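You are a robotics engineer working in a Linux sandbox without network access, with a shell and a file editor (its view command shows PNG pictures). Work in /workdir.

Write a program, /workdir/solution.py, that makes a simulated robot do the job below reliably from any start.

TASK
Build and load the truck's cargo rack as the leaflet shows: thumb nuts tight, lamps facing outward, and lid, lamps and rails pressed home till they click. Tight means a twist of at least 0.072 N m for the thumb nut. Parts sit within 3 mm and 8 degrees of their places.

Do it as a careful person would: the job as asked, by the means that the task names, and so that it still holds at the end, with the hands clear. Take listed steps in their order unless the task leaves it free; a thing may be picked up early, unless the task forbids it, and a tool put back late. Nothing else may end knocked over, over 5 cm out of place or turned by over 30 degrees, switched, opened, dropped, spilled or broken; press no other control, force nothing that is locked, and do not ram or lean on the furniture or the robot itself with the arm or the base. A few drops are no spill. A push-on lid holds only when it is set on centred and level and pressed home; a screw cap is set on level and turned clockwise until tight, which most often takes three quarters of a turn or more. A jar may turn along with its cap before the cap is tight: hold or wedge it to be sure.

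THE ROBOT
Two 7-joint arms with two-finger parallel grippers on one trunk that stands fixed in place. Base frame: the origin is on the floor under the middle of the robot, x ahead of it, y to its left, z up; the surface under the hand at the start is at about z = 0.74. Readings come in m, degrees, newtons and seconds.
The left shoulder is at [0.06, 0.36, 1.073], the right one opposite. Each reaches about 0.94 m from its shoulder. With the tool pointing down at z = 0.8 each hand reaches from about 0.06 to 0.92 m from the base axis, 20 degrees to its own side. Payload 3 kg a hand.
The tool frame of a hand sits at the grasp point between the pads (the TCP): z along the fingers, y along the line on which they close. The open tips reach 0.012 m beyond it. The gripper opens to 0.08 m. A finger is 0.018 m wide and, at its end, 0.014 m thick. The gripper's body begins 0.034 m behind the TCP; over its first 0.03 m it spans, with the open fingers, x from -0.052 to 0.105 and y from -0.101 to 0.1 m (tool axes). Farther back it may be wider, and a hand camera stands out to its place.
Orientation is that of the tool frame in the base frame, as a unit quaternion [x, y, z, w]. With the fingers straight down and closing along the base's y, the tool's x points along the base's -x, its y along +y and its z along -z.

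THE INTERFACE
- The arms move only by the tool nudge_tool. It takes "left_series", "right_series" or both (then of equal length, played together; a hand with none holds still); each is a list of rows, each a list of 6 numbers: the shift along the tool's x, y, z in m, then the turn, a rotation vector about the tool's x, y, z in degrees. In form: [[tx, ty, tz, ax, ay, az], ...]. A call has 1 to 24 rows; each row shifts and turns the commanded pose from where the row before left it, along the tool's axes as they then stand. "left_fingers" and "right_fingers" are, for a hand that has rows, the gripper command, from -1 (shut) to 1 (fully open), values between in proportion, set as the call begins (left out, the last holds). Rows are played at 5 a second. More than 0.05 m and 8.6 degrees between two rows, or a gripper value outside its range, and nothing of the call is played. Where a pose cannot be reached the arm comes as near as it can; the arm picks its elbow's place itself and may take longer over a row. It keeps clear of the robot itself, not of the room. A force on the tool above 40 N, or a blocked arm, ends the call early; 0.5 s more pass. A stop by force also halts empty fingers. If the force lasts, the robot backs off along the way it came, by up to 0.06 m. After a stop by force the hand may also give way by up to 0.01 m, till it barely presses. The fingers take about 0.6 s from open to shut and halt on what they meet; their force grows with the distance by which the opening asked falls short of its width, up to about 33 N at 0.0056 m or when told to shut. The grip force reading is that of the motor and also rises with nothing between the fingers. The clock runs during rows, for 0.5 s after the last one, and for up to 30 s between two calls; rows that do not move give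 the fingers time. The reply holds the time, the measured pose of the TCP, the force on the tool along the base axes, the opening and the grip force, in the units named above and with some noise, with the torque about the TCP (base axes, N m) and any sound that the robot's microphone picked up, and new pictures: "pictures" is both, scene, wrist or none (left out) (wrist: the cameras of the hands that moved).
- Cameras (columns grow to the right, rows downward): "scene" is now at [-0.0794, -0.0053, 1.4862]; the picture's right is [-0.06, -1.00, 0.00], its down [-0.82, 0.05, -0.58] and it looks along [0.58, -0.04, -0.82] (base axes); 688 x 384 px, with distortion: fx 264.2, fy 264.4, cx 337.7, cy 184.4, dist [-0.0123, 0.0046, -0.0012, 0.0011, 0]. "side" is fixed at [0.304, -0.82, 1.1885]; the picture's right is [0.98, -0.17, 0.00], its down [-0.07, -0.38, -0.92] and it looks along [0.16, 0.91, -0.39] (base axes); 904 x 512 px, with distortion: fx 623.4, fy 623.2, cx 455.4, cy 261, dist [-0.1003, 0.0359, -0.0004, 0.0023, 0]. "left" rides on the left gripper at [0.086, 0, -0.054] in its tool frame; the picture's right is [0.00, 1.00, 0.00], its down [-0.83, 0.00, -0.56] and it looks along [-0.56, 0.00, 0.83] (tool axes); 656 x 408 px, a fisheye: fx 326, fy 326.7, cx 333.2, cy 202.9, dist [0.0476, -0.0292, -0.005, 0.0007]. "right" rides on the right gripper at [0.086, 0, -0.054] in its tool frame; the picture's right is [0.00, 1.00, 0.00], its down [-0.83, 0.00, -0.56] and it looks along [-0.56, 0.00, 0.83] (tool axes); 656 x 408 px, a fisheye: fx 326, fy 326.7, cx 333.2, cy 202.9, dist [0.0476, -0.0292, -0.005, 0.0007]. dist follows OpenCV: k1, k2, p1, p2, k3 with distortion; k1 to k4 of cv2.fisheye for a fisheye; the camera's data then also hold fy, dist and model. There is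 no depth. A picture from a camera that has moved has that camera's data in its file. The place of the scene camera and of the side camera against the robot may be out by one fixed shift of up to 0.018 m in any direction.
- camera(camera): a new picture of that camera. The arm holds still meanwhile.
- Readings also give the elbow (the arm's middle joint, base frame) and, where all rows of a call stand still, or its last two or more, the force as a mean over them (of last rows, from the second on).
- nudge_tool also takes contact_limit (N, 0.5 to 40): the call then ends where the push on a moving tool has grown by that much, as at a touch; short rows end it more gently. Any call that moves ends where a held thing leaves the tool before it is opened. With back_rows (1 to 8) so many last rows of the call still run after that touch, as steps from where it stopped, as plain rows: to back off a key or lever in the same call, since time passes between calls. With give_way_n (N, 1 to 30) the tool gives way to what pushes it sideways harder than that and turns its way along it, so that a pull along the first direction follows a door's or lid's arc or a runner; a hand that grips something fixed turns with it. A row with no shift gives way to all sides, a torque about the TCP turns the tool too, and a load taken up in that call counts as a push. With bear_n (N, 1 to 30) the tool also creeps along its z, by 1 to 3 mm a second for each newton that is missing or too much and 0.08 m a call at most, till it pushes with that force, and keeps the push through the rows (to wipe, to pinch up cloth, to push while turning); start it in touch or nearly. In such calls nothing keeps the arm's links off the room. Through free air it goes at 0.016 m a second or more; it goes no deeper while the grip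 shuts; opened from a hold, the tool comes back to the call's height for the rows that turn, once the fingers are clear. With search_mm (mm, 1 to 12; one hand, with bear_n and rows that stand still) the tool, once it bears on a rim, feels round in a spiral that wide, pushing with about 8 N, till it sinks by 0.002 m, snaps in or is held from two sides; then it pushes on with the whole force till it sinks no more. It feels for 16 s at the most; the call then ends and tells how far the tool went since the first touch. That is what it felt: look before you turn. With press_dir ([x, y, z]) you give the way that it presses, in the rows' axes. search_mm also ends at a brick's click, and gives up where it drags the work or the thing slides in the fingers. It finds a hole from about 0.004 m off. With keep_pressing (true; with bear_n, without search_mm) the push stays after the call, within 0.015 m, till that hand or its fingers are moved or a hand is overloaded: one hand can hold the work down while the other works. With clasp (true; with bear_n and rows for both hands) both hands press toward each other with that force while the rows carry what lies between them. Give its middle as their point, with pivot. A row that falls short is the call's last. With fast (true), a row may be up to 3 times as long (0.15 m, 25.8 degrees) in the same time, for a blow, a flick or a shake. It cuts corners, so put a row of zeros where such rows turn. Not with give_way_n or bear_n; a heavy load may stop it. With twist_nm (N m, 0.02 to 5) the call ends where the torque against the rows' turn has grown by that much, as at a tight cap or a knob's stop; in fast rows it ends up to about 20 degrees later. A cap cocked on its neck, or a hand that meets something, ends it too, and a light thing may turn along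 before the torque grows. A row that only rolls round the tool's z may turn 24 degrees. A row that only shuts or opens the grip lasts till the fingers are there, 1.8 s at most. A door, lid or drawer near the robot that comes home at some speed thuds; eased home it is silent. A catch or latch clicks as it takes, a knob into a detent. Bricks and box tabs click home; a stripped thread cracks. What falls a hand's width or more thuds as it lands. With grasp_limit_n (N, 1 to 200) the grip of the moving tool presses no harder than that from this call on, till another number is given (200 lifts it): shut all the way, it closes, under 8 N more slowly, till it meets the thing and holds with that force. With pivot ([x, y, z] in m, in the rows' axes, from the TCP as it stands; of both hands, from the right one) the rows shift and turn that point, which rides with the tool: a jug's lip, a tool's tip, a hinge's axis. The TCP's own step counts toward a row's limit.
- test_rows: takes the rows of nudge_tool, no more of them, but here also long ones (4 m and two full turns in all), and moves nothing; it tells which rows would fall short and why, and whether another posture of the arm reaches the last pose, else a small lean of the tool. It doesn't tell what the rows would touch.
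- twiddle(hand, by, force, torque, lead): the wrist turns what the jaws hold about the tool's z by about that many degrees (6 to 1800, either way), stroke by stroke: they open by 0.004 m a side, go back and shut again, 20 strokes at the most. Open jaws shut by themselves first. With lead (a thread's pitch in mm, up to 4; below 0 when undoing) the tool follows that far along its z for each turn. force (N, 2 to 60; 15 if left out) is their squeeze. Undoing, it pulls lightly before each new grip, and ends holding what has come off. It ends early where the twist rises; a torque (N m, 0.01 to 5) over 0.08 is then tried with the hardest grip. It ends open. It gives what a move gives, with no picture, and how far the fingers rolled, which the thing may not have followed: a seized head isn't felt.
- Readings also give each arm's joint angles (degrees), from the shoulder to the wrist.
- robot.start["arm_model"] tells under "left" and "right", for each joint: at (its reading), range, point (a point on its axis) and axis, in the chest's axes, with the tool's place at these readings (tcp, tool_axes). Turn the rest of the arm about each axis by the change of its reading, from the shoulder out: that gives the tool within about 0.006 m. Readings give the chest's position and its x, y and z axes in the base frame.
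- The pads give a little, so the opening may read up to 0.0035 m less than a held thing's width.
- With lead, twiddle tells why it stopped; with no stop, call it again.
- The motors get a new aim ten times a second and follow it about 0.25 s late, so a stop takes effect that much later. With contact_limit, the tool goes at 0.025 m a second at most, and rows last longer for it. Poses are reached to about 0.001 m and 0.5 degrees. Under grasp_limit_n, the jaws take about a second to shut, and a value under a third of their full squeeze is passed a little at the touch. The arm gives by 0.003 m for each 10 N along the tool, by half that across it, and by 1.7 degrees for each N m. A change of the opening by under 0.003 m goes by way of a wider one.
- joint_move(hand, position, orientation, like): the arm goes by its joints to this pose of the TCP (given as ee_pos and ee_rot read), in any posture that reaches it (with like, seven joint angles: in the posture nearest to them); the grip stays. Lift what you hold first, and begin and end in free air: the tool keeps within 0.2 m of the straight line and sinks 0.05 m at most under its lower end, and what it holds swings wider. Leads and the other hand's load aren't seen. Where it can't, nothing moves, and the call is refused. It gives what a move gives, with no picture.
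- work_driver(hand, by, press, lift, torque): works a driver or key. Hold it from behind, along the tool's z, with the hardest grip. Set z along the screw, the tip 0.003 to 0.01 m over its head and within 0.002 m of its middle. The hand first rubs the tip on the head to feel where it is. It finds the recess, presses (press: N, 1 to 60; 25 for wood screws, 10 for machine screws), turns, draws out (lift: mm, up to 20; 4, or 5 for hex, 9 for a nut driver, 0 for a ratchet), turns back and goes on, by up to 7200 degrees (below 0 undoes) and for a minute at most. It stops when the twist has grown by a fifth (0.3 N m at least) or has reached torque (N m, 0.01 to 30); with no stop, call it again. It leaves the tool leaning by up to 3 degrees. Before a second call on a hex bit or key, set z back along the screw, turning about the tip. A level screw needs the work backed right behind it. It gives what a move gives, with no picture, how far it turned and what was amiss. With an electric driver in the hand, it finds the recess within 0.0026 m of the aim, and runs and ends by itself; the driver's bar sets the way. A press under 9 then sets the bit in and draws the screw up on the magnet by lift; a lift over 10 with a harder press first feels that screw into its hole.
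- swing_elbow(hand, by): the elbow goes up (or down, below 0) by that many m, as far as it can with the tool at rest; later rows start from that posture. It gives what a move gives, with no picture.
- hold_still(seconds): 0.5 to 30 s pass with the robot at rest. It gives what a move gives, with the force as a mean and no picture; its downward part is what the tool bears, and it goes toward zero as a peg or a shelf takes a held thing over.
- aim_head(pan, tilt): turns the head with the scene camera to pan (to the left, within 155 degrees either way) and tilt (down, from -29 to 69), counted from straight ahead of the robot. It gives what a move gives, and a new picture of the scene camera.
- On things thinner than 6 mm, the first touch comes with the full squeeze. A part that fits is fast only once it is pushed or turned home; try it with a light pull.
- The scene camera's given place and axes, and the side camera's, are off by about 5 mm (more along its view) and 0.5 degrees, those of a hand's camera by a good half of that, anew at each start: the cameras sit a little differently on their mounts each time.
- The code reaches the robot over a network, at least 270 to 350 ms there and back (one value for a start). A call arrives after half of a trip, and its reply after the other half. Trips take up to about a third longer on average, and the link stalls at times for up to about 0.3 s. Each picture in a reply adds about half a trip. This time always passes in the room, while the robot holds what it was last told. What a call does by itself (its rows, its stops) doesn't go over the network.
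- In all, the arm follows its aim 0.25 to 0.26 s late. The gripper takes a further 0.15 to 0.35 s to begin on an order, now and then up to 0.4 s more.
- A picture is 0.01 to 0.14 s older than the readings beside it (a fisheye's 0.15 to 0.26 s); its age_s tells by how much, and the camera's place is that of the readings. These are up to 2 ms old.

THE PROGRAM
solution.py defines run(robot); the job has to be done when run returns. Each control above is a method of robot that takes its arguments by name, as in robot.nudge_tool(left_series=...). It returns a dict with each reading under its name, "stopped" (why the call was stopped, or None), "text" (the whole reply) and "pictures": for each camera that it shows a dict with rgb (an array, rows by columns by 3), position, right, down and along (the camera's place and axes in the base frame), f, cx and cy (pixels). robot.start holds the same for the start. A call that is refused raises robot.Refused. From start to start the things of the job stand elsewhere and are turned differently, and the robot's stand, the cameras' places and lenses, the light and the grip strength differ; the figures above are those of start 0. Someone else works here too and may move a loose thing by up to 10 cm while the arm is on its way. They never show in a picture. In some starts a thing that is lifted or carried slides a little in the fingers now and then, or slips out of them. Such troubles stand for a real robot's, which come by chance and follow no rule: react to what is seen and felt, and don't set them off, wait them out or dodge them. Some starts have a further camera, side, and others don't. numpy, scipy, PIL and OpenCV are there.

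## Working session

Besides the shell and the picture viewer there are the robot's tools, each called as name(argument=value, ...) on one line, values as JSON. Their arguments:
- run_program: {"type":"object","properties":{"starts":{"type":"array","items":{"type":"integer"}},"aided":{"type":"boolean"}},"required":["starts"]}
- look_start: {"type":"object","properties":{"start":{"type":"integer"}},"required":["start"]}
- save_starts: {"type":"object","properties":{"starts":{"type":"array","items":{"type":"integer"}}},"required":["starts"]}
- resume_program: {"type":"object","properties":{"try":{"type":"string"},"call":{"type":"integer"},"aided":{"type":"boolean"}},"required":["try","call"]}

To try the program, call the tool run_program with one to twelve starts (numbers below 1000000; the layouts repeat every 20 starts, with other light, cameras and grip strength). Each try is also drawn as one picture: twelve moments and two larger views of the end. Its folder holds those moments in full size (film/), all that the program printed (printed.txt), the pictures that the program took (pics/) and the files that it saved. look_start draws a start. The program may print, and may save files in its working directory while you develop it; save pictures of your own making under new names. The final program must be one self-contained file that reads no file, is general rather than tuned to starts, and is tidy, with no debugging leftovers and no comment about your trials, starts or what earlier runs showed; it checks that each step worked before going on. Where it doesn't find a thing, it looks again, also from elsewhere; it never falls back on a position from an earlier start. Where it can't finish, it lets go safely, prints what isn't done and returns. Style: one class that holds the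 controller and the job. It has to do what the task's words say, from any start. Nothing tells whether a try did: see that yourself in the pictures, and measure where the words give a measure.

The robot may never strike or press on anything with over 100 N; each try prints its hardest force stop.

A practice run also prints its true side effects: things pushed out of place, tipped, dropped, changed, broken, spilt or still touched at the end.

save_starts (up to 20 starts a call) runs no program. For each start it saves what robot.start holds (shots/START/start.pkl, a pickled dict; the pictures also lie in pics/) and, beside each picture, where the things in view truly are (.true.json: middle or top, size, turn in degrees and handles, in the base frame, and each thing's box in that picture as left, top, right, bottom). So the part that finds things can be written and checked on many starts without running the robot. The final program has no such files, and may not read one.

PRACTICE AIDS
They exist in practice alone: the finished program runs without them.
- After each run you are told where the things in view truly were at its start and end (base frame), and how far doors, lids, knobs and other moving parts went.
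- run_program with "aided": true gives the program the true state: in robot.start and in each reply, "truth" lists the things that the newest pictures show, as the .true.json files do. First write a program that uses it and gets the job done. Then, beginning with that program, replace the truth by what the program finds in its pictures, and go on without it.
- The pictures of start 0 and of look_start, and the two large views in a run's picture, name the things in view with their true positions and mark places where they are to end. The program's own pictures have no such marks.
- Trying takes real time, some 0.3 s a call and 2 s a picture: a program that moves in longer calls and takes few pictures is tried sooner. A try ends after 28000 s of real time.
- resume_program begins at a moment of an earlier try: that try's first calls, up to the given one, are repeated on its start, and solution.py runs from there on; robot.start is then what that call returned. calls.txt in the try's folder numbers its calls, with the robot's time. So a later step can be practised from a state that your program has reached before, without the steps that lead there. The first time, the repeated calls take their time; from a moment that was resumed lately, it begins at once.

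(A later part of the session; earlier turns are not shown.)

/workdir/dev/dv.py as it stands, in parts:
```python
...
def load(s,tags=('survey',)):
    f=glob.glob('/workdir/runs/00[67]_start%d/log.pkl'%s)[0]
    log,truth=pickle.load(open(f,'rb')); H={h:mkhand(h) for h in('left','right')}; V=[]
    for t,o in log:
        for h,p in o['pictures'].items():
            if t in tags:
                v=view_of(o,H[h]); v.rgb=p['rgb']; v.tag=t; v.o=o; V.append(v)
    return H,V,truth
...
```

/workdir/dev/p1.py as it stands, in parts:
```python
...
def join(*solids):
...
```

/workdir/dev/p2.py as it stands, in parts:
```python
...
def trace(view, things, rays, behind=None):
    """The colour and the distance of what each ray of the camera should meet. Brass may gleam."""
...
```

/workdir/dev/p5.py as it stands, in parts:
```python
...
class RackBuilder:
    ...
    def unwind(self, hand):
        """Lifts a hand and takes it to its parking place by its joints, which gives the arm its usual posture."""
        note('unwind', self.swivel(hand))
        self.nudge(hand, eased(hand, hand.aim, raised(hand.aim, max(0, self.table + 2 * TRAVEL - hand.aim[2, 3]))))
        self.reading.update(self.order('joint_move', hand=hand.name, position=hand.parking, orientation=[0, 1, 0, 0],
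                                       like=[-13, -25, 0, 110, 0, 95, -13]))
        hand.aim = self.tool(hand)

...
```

View /tmp/end_a.png

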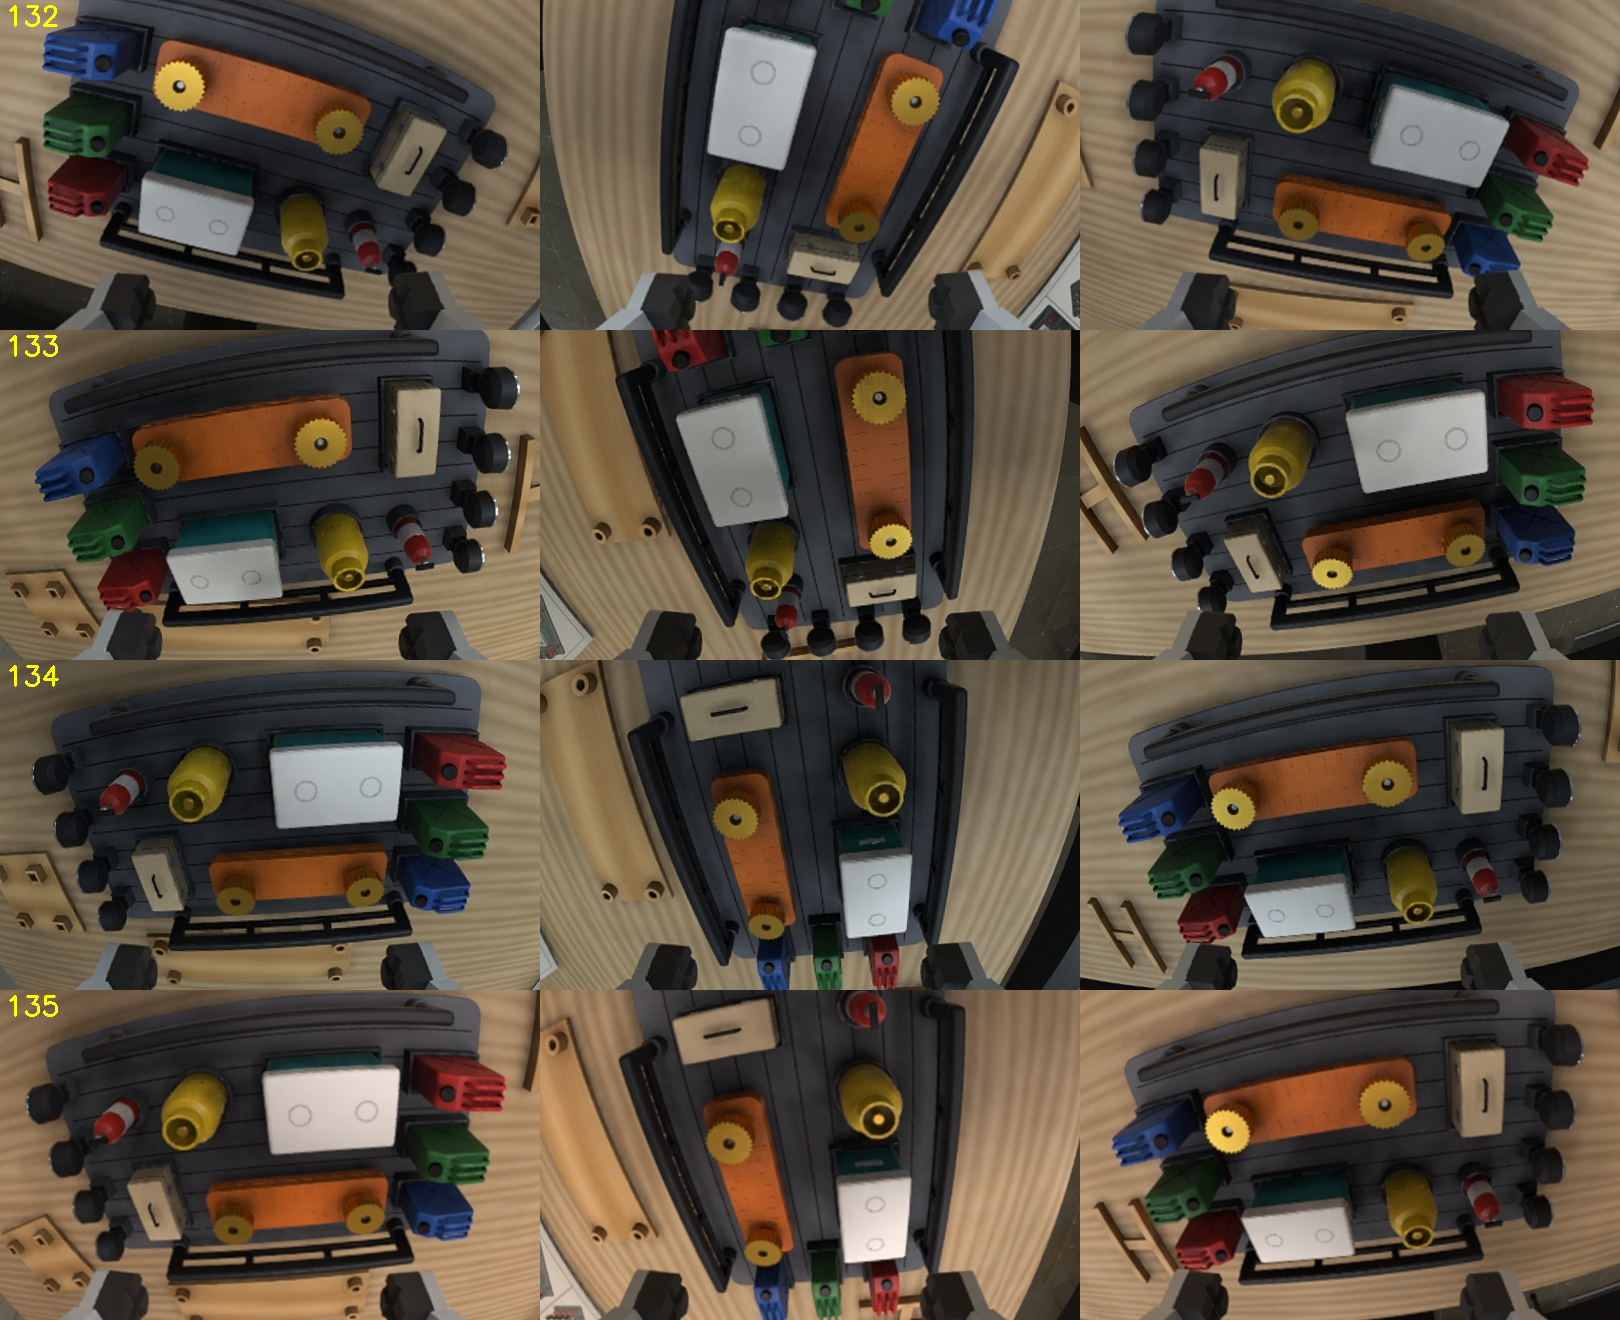

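View /tmp/end_b.png

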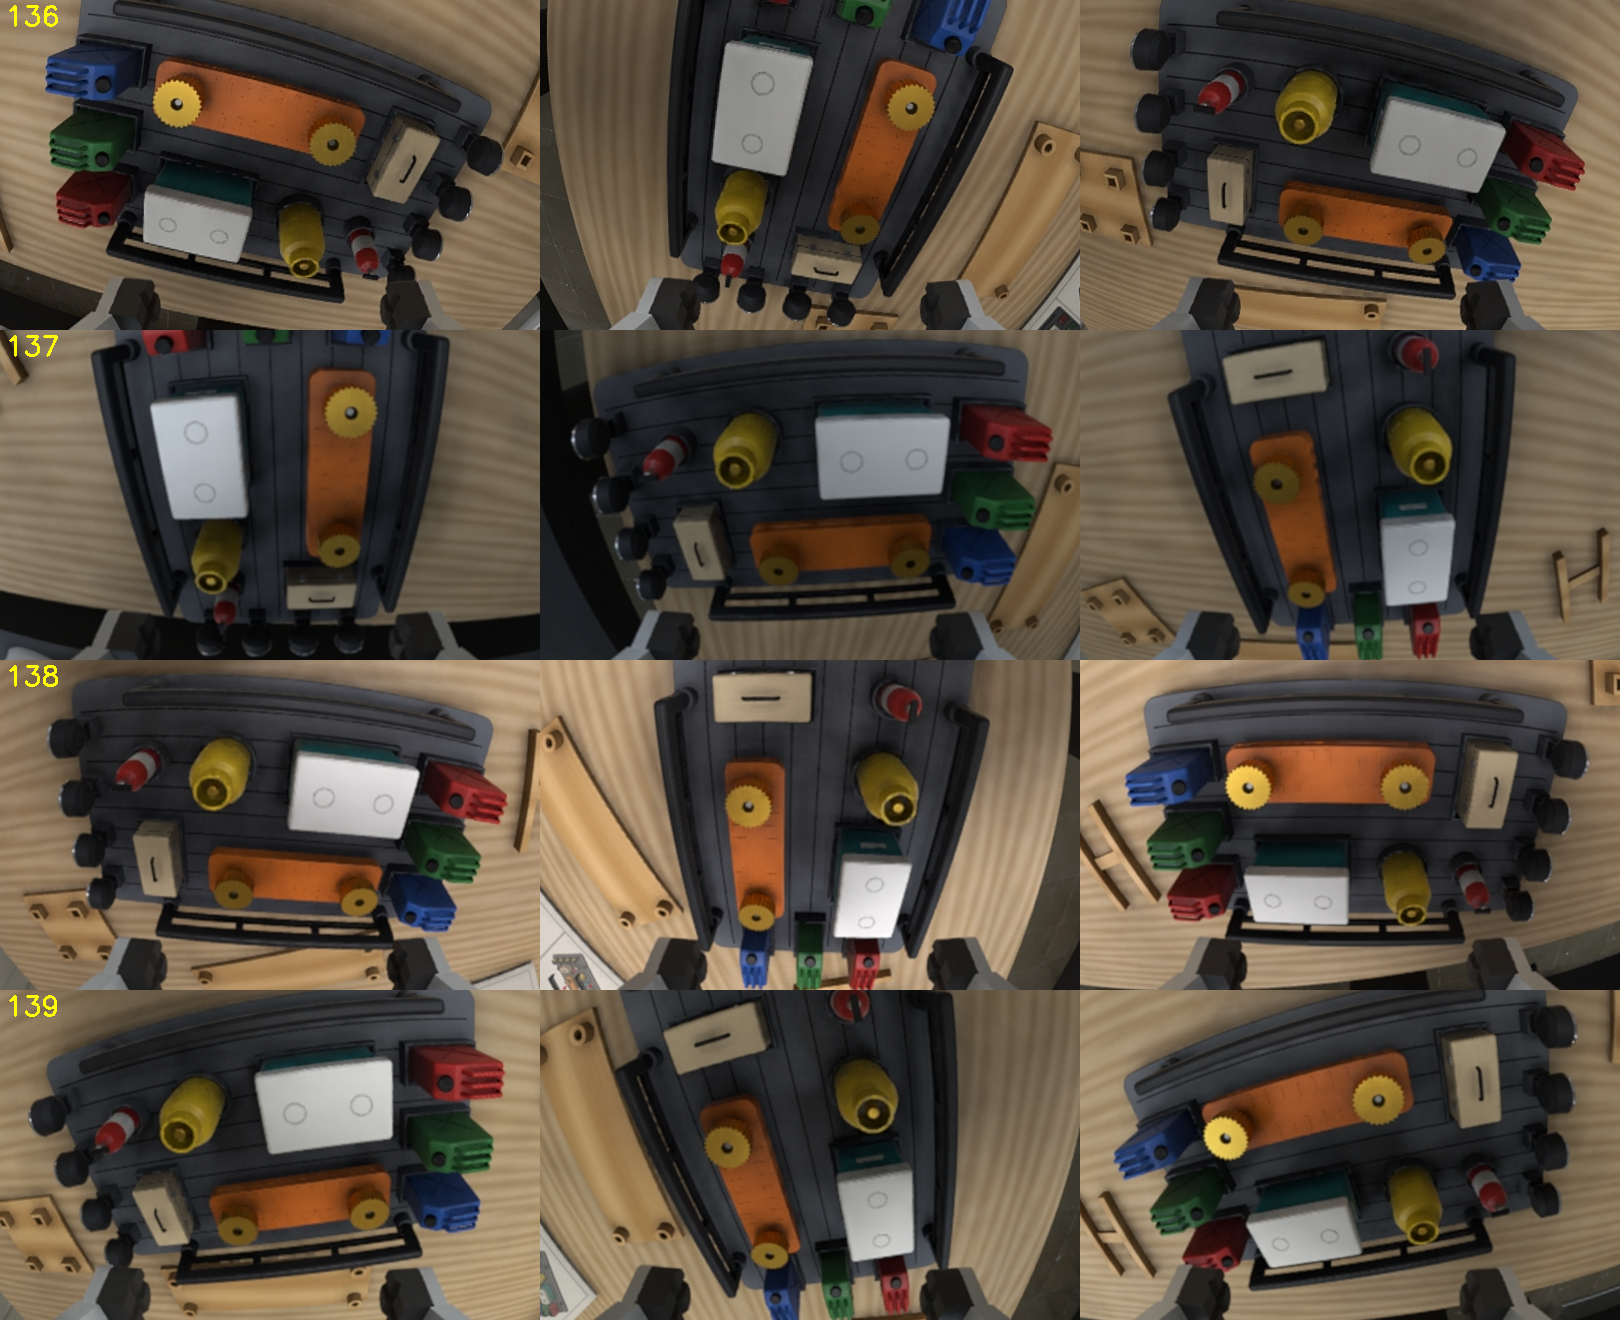

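View /tmp/end_c.png

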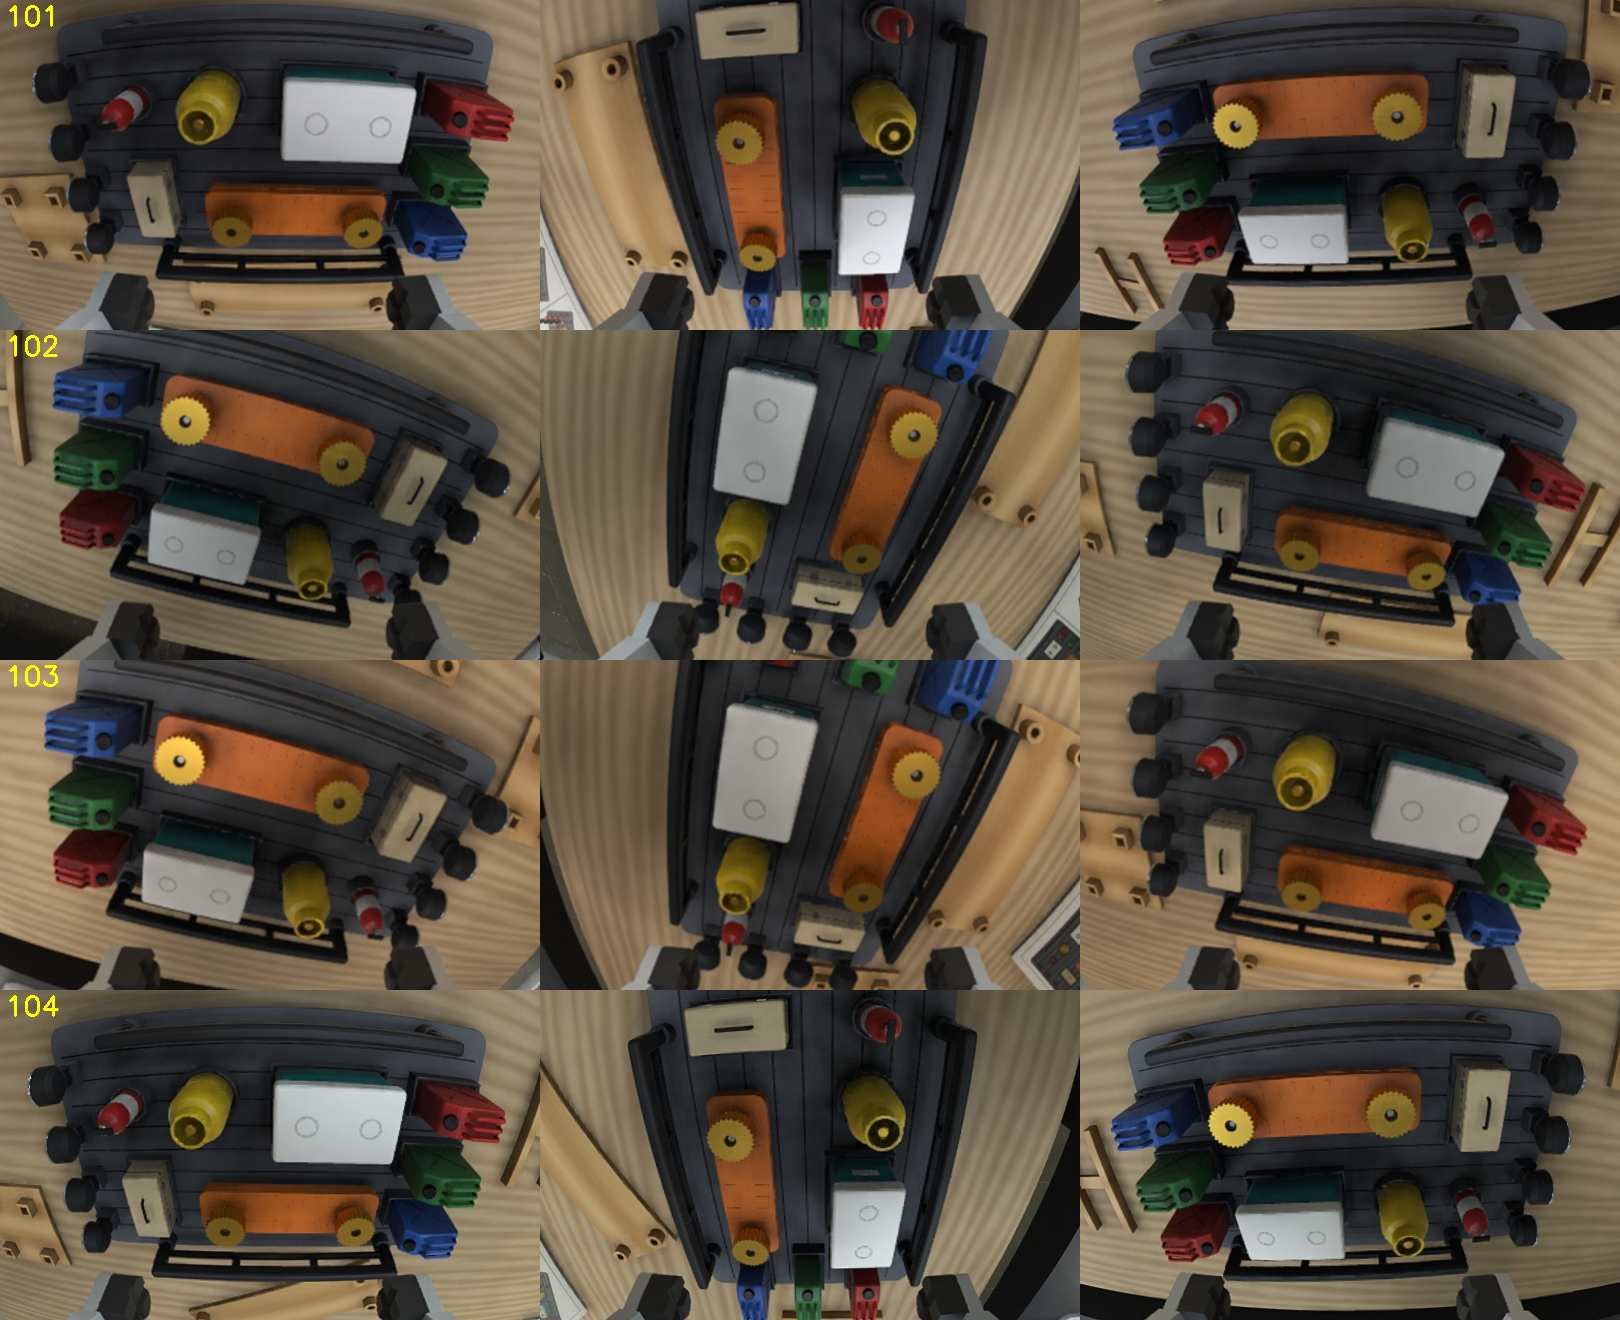

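```bash
cd /workdir/runs; cat 036_start138/pics/013_*.json | head -c 600; echo; python3 - <<'E'
import glob,cv2,numpy as np,json,os
def lst(s): return sorted(glob.glob('/workdir/runs/036_start%d/pics/*.png'%s))
for s in (138,133,136,101,104):
    F=lst(s); Z=[json.load(open(f[:-4]+'.json'))['position'][2] for f in F]
    sv=[i for i in range(len(F)) if Z[i]>1.0 and (i==0 or Z[i-1]<=1.0)]
    print(s,len(F),[(i,os.path.basename(F[i])) for i in sv])
def mk(s,idx,out,cols=4):
    F=lst(s); ims=[]
    for i in idx:
        im=cv2.resize(cv2.imread(F[i]),(410,255),interpolation=cv2.INTER_AREA); cv2.putText(im,'%d %s'%(s,os.path.basename(F[i])[:5]),(5,20),0,0.6,(0,255,255),2); ims.append(im)
    while len(ims)%cols: ims.append(ims[0]*0)
    cv2.imwrite(out,np.vstack([np.hstack(ims[k:k+cols]) for k in range(0,len(ims),cols)]))
import pickle
open('/workdir/dev/cs.py','w').write('''import glob,cv2,numpy as np,os
def lst(s): return sorted(glob.glob('/workdir/runs/036_start%d/pics/*.png'%s))
def mk(items,out,cols=4):
    ims=[]
    for s,i in items:
        f=lst(s)[i]; im=cv2.resize(cv2.imread(f),(410,255),interpolation=cv2.INTER_AREA); cv2.putText(im,'%d #%d %s'%(s,i,os.path.basename(f)[:5]),(5,20),0,0.6,(0,255,255),2); ims.append(im)
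    while len(ims)%cols: ims.append(ims[0]*0)
    cv2.imwrite(out,np.vstack([np.hstack(ims[k:k+cols]) for k in range(0,len(ims),cols)]))
''')
E
```

```text
138 111 [(0, '000_left.png'), (26, '056_left.png')]
133 112 [(0, '000_left.png'), (37, '201_left.png')]
136 112 [(0, '000_left.png'), (37, '194_left.png')]
101 136 [(0, '000_left.png'), (31, '129_left.png'), (49, '153_left.png')]
104 111 [(0, '000_left.png'), (31, '127_left.png')]cat: '036_start138/pics/013_*.json': No such file or directory
```

```bash
cd /workdir/dev; python3 - <<'E'
from cs import *
mk([(138,i) for i in list(range(20,26))+list(range(38,48))],'/tmp/s138.png')
mk([(133,i) for i in (35,36,49,50,51,52)]+[(136,i) for i in (35,36,49,50,51,52)]+[(101,i) for i in (29,30,43,47,48,61,62,63)]+[(104,i) for i in (29,30,43,44)],'/tmp/sothers.png')
E
sed -n 40,58p ../runs/036_start138/calls.txt | tr '\n' ';'
```

```text
40 141.7 s nudge_tool;41 144.8 s nudge_tool;42 148.8 s nudge_tool;43 152.3 s nudge_tool;44 155.5 s nudge_tool;45 158.6 s nudge_tool;46 185.1 s nudge_tool;47 189.0 s nudge_tool;48 192.2 s nudge_tool;49 195.4 s nudge_tool;50 206.5 s test_rows;51 206.9 s test_rows;52 210.0 s nudge_tool;53 212.0 s nudge_tool;54 217.7 s nudge_tool;55 219.3 s nudge_tool;56 223.5 s nudge_tool;57 225.8 s nudge_tool;58 229.4 s nudge_tool;
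```

View /tmp/s138.png

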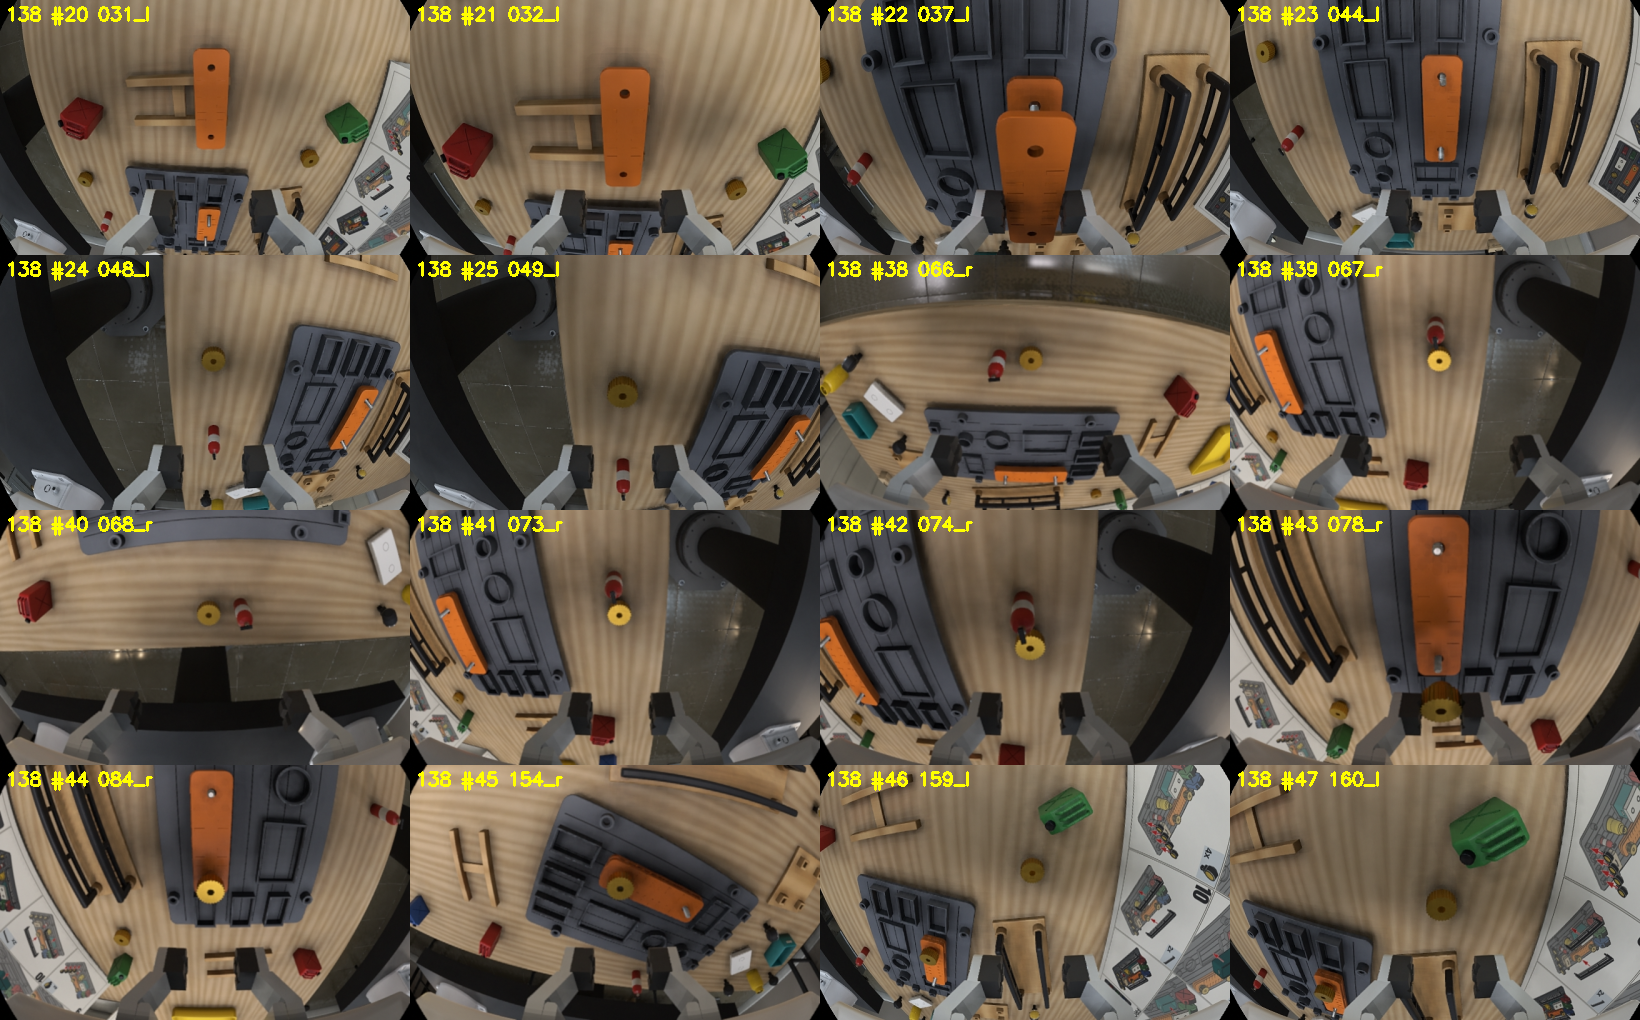

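View /tmp/sothers.png

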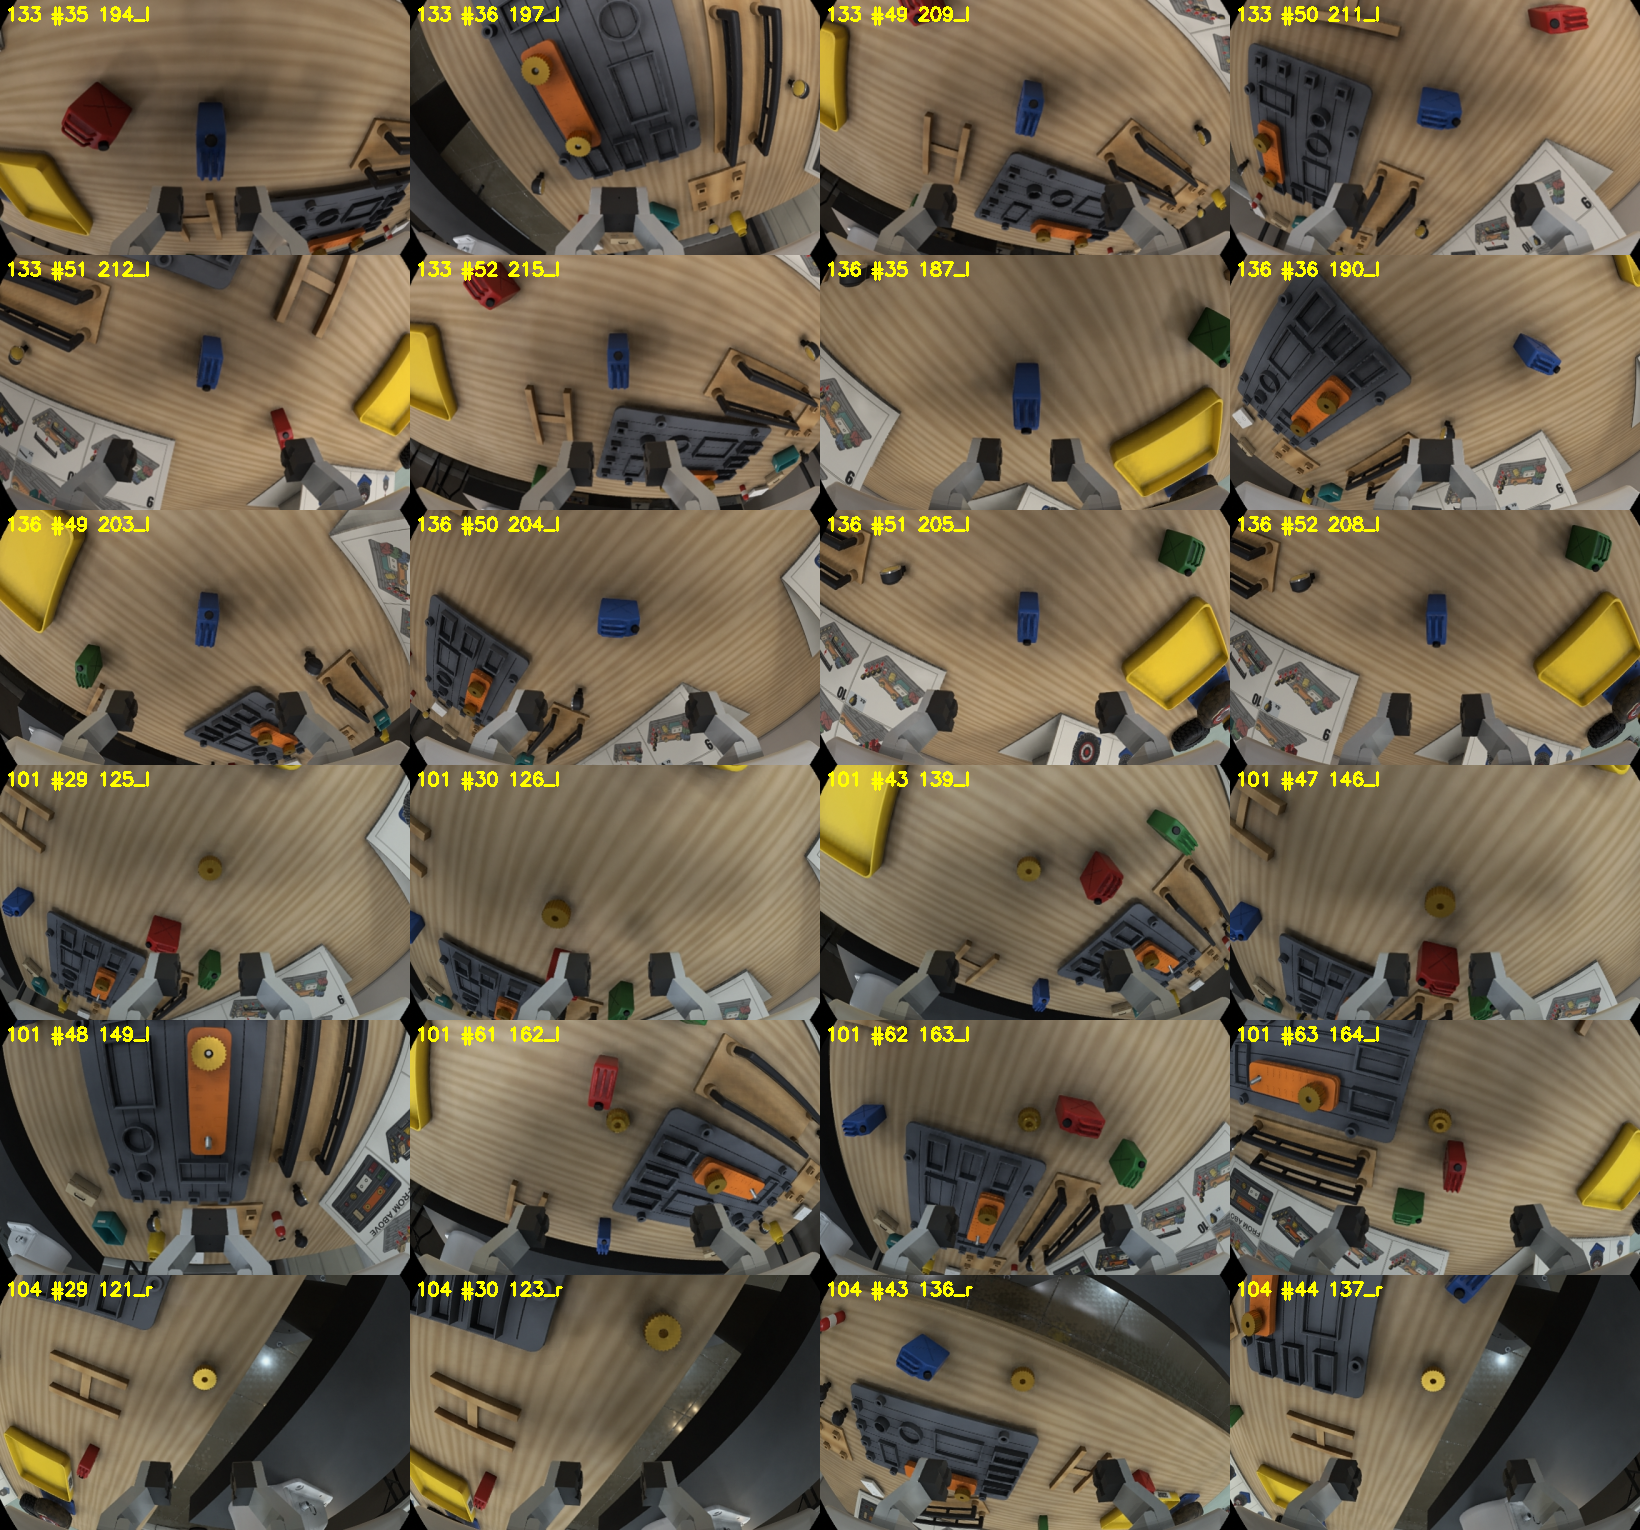

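```bash
cd /workdir/runs; python3 - <<'E'
import glob,re,numpy as np
rows=[]
for f in sorted(glob.glob('0*/trace.txt')):
    if int(f[:3])<13: continue
    L=open(f).read().split('\n')
    for i,l in enumerate(L):
        if '## screwed' in l:
            r=float(l.split()[-1]); d=[x for x in L[i:i+4] if '## deck' in x]
            sw=[x for x in L[:i] if '## sweep' in x][-1].split()
            if d:
                a=[float(x) for x in re.findall(r'-?\d+\.?\d*(?:e-?\d+)?',d[0])]; rows.append((f.split('/')[0],r,a[6],sw[2],float(sw[4])-float(sw[3])))
R=np.array([(r[1],r[2]) for r in rows]); print(len(R),'rolled pct',np.percentile(R[:,0],[0,2,5,25,50,75,95,100]).round(),'turn pct',np.percentile(R[:,1],[0,2,5,25,50,75,100]).round(1))
for r in sorted(rows,key=lambda r:r[2])[:12]: print(r)
print()
for r in sorted(rows,key=lambda r:r[1])[:12]: print(r)
E
python3 - <<'E'
import numpy as np
for s in (138,139):
    L=[l.split() for l in open('/workdir/runs/036_start%d/calls.txt'%s) if l[0].isdigit()]
    t=np.array([float(l[1]) for l in L]); a,b=((78,156) if s==138 else (50,125))
    print(s,' '.join('%s:%.1f'%(L[i][0],t[i]-t[i-1]) for i in range(a,b)))
E
```

```text
84 rolled pct [2170. 2176. 2178. 2184. 2191. 2199. 2221. 2546.] turn pct [-20.  -16.2 -11.4  -1.2  -0.1   0.2   1.1]
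('016_start54', 2206.0, -20.0, 'right', 263.97)
('016_start46', 2209.0, -17.6, 'right', 264.0)
('016_start51', 2217.0, -15.5, 'left', 263.97)
('016_start56', 2211.0, -12.3, 'left', 264.01)
('016_start58', 2194.0, -11.5, 'right', 263.96999999999997)
('016_start50', 2194.0, -10.7, 'left', 264.01)
('016_start50', 2211.0, -8.56, 'left', 264.03)
('016_start57', 2213.0, -7.59, 'right', 264.01)
('016_start54', 2187.0, -7.16, 'right', 263.96)
('016_start56', 2192.0, -6.29, 'left', 264.05)
('016_start59', 2204.0, -5.25, 'left', 263.97)
('016_start57', 2187.0, -4.66, 'left', 263.95)

('032_start122', 2170.0, -1.22, 'left', 264.01)
('014_start31', 2173.0, 0.303, 'left', 264.05)
('032_start131', 2177.0, 0.286, 'left', 263.96000000000004)
('021_start83', 2178.0, 0.09, 'left', 264.05)
('032_start122', 2178.0, -1.5, 'left', 264.0)
('021_start86', 2179.0, -0.847, 'right', 264.01)
('019_start76', 2181.0, 0.439, 'left', 263.96000000000004)
('021_start82', 2181.0, -0.223, 'left', 264.02)
('032_start125', 2181.0, 0.05, 'left', 263.99)
('032_start129', 2181.0, 0.468, 'left', 263.96999999999997)
('016_start58', 2182.0, -1.19, 'left', 263.98)
('019_start63', 2182.0, -0.665, 'left', 264.03999999999996)
138 79:3.5 80:1.5 81:4.1 82:1.8 83:3.4 84:1.6 85:4.0 86:2.1 87:3.4 88:1.4 89:4.1 90:2.1 91:3.4 92:1.7 93:5.7 94:2.0 95:2.7 96:1.8 97:5.8 98:4.1 99:1.6 100:2.6 101:1.6 102:1.1 103:3.6 104:1.7 105:1.4 106:1.6 107:1.2 108:5.6 109:1.6 110:1.4 111:1.6 112:1.6 113:1.3 114:1.2 115:1.6 116:1.2 117:1.6 118:1.1 119:3.3 120:1.1 121:1.7 122:2.0 123:20.8 124:0.3 125:0.4 126:4.6 127:2.0 128:5.8 129:1.6 130:4.3 131:2.2 132:3.6 133:2.1 134:1.6 135:2.0 136:5.7 137:5.2 138:2.8 139:1.6 140:4.2 141:2.2 142:3.4 143:1.6 144:4.0 145:2.5 146:3.5 147:1.7 148:4.1 149:2.0 150:3.4 151:1.6 152:4.1 153:2.0 154:3.4 155:1.6 156:4.1
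139 51:4.1 52:2.1 53:3.5 54:1.7 55:4.1 56:1.8 57:3.5 58:1.7 59:4.1 60:2.3 61:3.5 62:1.7 63:4.1 64:2.1 65:3.5 66:1.6 67:4.1 68:2.3 69:3.5 70:1.5 71:4.1 72:2.3 73:3.4 74:1.7 75:5.7 76:2.1 77:2.7 78:1.7 79:5.7 80:3.0 81:1.3 82:1.7 83:2.7 84:1.6 85:1.2 86:1.3 87:1.3 88:1.6 89:2.1 90:3.9 91:0.4 92:3.9 93:2.2 94:6.1 95:1.7 96:4.1 97:2.5 98:3.7 99:2.0 100:2.0 101:2.2 102:5.1 103:2.9 104:1.6 105:4.1 106:2.1 107:3.5 108:1.7 109:4.1 110:2.1 111:3.5 112:1.6 113:4.1 114:2.1 115:3.5 116:1.5 117:4.1 118:2.1 119:3.5 120:1.6 121:4.2 122:2.0 123:3.5 124:1.7 125:4.1
```

```bash
cd /workdir/runs; python3 - <<'E'
import glob,re,numpy as np
for f in sorted(glob.glob('0*/trace.txt')):
    if int(f[:3])<17: continue
    L=open(f).read().split('\n'); out=[]
    for i,l in enumerate(L):
        if '## screwed' in l:
            d=[x for x in L[i:i+4] if '## deck' in x]; j=max(k for k in range(i) if '## sweep' in L[k])
            a=[float(x) for x in re.findall(r'-?\d+\.?\d*(?:e-?\d+)?',d[0])] if d else [0]*7
            out.append('%s %s deck %.1f calls %d'%(L[j].split()[2][0],l.split()[-1],a[6],i-j))
    if out: print(f.split('/')[0],out)
E
awk '/## screwed/{print NR}' 032_start122/trace.txt | head -1 | { read n; sed -n "$((n-16)),$((n+2))p" 032_start122/trace.txt | cut -c1-330; }
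```

```text
019_start63 ['l 2182 deck -0.7 calls 46', 'l 2185 deck 0.2 calls 47']
019_start66 ['l 2222 deck 0.3 calls 55', 'r 2196 deck -0.1 calls 47']
019_start68 ['l 2188 deck -0.1 calls 46', 'l 2183 deck -0.0 calls 46']
019_start70 ['l 2193 deck -0.5 calls 46', 'l 2191 deck -0.4 calls 47']
019_start75 ['l 2196 deck 0.2 calls 46', 'r 2200 deck -0.5 calls 47']
019_start76 ['l 2181 deck 0.4 calls 46', 'l 2256 deck -2.0 calls 50']
021_start81 ['r 2214 deck -0.4 calls 50', 'l 2183 deck 0.1 calls 46']
021_start82 ['l 2192 deck 0.5 calls 46', 'l 2181 deck -0.2 calls 46']
021_start83 ['l 2178 deck 0.1 calls 46', 'l 2184 deck 0.3 calls 47']
021_start84 ['l 2183 deck 0.2 calls 46', 'r 2191 deck 0.6 calls 46']
021_start85 ['l 2185 deck 0.4 calls 46', 'l 2185 deck 0.1 calls 46']
021_start86 ['l 2214 deck 0.4 calls 50', 'r 2179 deck -0.8 calls 47']
021_start87 ['l 2184 deck 0.4 calls 46', 'l 2184 deck -0.4 calls 46']
021_start88 ['l 2182 deck 0.2 calls 46', 'l 2197 deck 0.4 calls 46']
021_start89 ['l 2182 deck 0.2 calls 46', 'r 2185 deck 0.3 calls 47']
021_start90 ['l 2195 deck -0.2 calls 46', 'l 2199 deck -1.9 calls 47']
032_start120 ['l 2194 deck -1.1 calls 46', 'l 2192 deck -0.1 calls 46']
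032_start121 ['r 2315 deck -0.1 calls 50', 'l 2187 deck -0.3 calls 46']
032_start122 ['l 2170 deck -1.2 calls 46', 'l 2178 deck -1.5 calls 46']
032_start123 ['l 2184 deck 0.2 calls 46', 'l 2191 deck -0.0 calls 47']
032_start124 ['l 2184 deck 0.4 calls 46', 'r 2210 deck 0.7 calls 46']
032_start125 ['l 2181 deck 0.1 calls 46', 'l 2195 deck 0.2 calls 46']
032_start126 ['l 2196 deck 0.1 calls 46', 'r 2199 deck -3.0 calls 47']
032_start127 ['l 2209 deck -0.7 calls 50', 'l 2187 deck -0.4 calls 46']
032_start128 ['l 2196 deck -0.2 calls 46', 'l 2210 deck -0.4 calls 46']
032_start129 ['l 2181 deck 0.5 calls 46', 'r 2192 deck 0.1 calls 47']
032_start130 ['l 2190 deck -0.2 calls 46', 'l 2193 deck 0.0 calls 47']
032_start131 ['l 2177 deck 0.3 calls 46', 'l 2195 deck -0.3 calls 46']
73 t232/878 nudge left=13 -> [632.7,83.0,790.6] F[-0.5,-0.4,-0.5] M[0.01,0.0,0.0] w28.8 q3,7=[-9,81]
74 t233/882 nudge left=2 fingers=-1.0 -> [632.4,83.2,790.4] F[-0.25,0.18,0.23] M[-0.03,0.01,0.0] w20.6 q3,7=[-9,80]
75 t239/911 nudge left=24 twist_n=0.1 bear_n=8 -> [631.7,81.8,789.9] F[-5.7,-1.8,8.4] M[0.04,0.08,0.0] w20.6 q3,7=[23,-65]
76 t241/917 nudge left=2 fingers=-0.28 -> [631.7,81.8,789.9] F[-0.26,-0.08,0.2] M[-0.04,0.01,-0.01] w28.8 q3,7=[23,-65]
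77 t244/920 nudge left=9 -> [631.5,83.9,789.4] F[1.7,-0.8,0.1] M[0.04,0.0,-0.01] w28.8 q3,7=[-9,81]
78 t246/923 nudge left=2 fingers=-1.0 -> [631.6,84.2,789.2] F[0.03,0.05,0.14] M[0.0,-0.03,-0.01] w20.7 q3,7=[-9,81]
79 t251/943 nudge left=24 twist_n=0.1 bear_n=8 -> [631.1,81.8,788.6] F[0.2,-1.2,-0.4] M[-0.03,-0.09,-0.03] w20.7 q3,7=[19,-44] | stopped in row 22 (left hand): the torque grew by the amount asked; the commanded pose is now the measured one
80 t253/949 nudge left=12 twist_n=0.14 -> [631.6,81.9,788.6] F[-0.8,0.0,0.2] M[0.0,-0.02,-0.04] w20.7 q3,7=[20,-50] | stopped in row 4 (left hand): the torque grew by the amount asked; the commanded pose is now the measured one
81 t255/953 nudge left=12 twist_n=0.14 -> [631.6,81.9,788.6] F[0.3,-0.3,-0.3] M[-0.08,0.0,-0.01] w20.9 q3,7=[20,-51] | stopped in row 3 (left hand): the torque grew by the amount asked; the commanded pose is now the measured one
82 t256/956 nudge left=2 fingers=-0.28 -> [631.5,81.9,788.6] F[-0.04,-0.14,-0.06] M[0.01,-0.01,-0.03] w29.2 q3,7=[20,-51]
83 t259/959 nudge left=8 -> [630.5,82.5,790.1] F[-0.3,0.4,-0.2] M[0.03,0.0,0.01] w29.2 q3,7=[-9,81]
84 t260/962 nudge left=2 fingers=-1.0 -> [630.8,82.4,790.4] F[-0.13,0.23,0.44] M[-0.06,-0.08,0.05] w21.0 q3,7=[-9,81]
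85 t262/965 nudge left=24 twist_n=0.1 bear_n=8 -> [630.7,82.4,790.5] F[1.4,0.5,0.6] M[-0.02,-0.08,-0.01] w20.7 q3,7=[-9,80] | stopped in row 2 (left hand): the torque grew by the amount asked; the commanded pose is now the measured one
86 t263/968 nudge left=12 twist_n=0.14 -> [630.7,82.5,790.5] F[0.3,0.3,-0.2] M[-0.02,0.0,0.04] w20.7 q3,7=[-9,80] | stopped in row 2 (left hand): the torque grew by the amount asked; the commanded pose is now the measured one
87 t264/971 nudge left=12 twist_n=0.14 -> [630.7,82.9,790.5] F[-0.3,1.3,-0.5] M[0.02,-0.01,-0.06] w20.7 q3,7=[-9,79] | stopped in row 2 (left hand): the torque grew by the amount asked; the commanded pose is now the measured one
88 t266/975 nudge left=2 fingers=-0.28 -> [630.6,82.8,790.5] F[-0.15,0.34,0.08] M[-0.03,-0.01,0.01] w28.7 q3,7=[-9,80]
      ## screwed 2170
89 t268/981 nudge left=6 picture=wrist -> [629.2,84.2,865.7] F[-0.04,-0.12,0.15] M[0.02,0.0,-0.03] w28.7 q3,7=[-10,81]
      ## deck 0.6421 [-1.11 -0.942 -0.117 -0.00 -0.01 -1.22]
```

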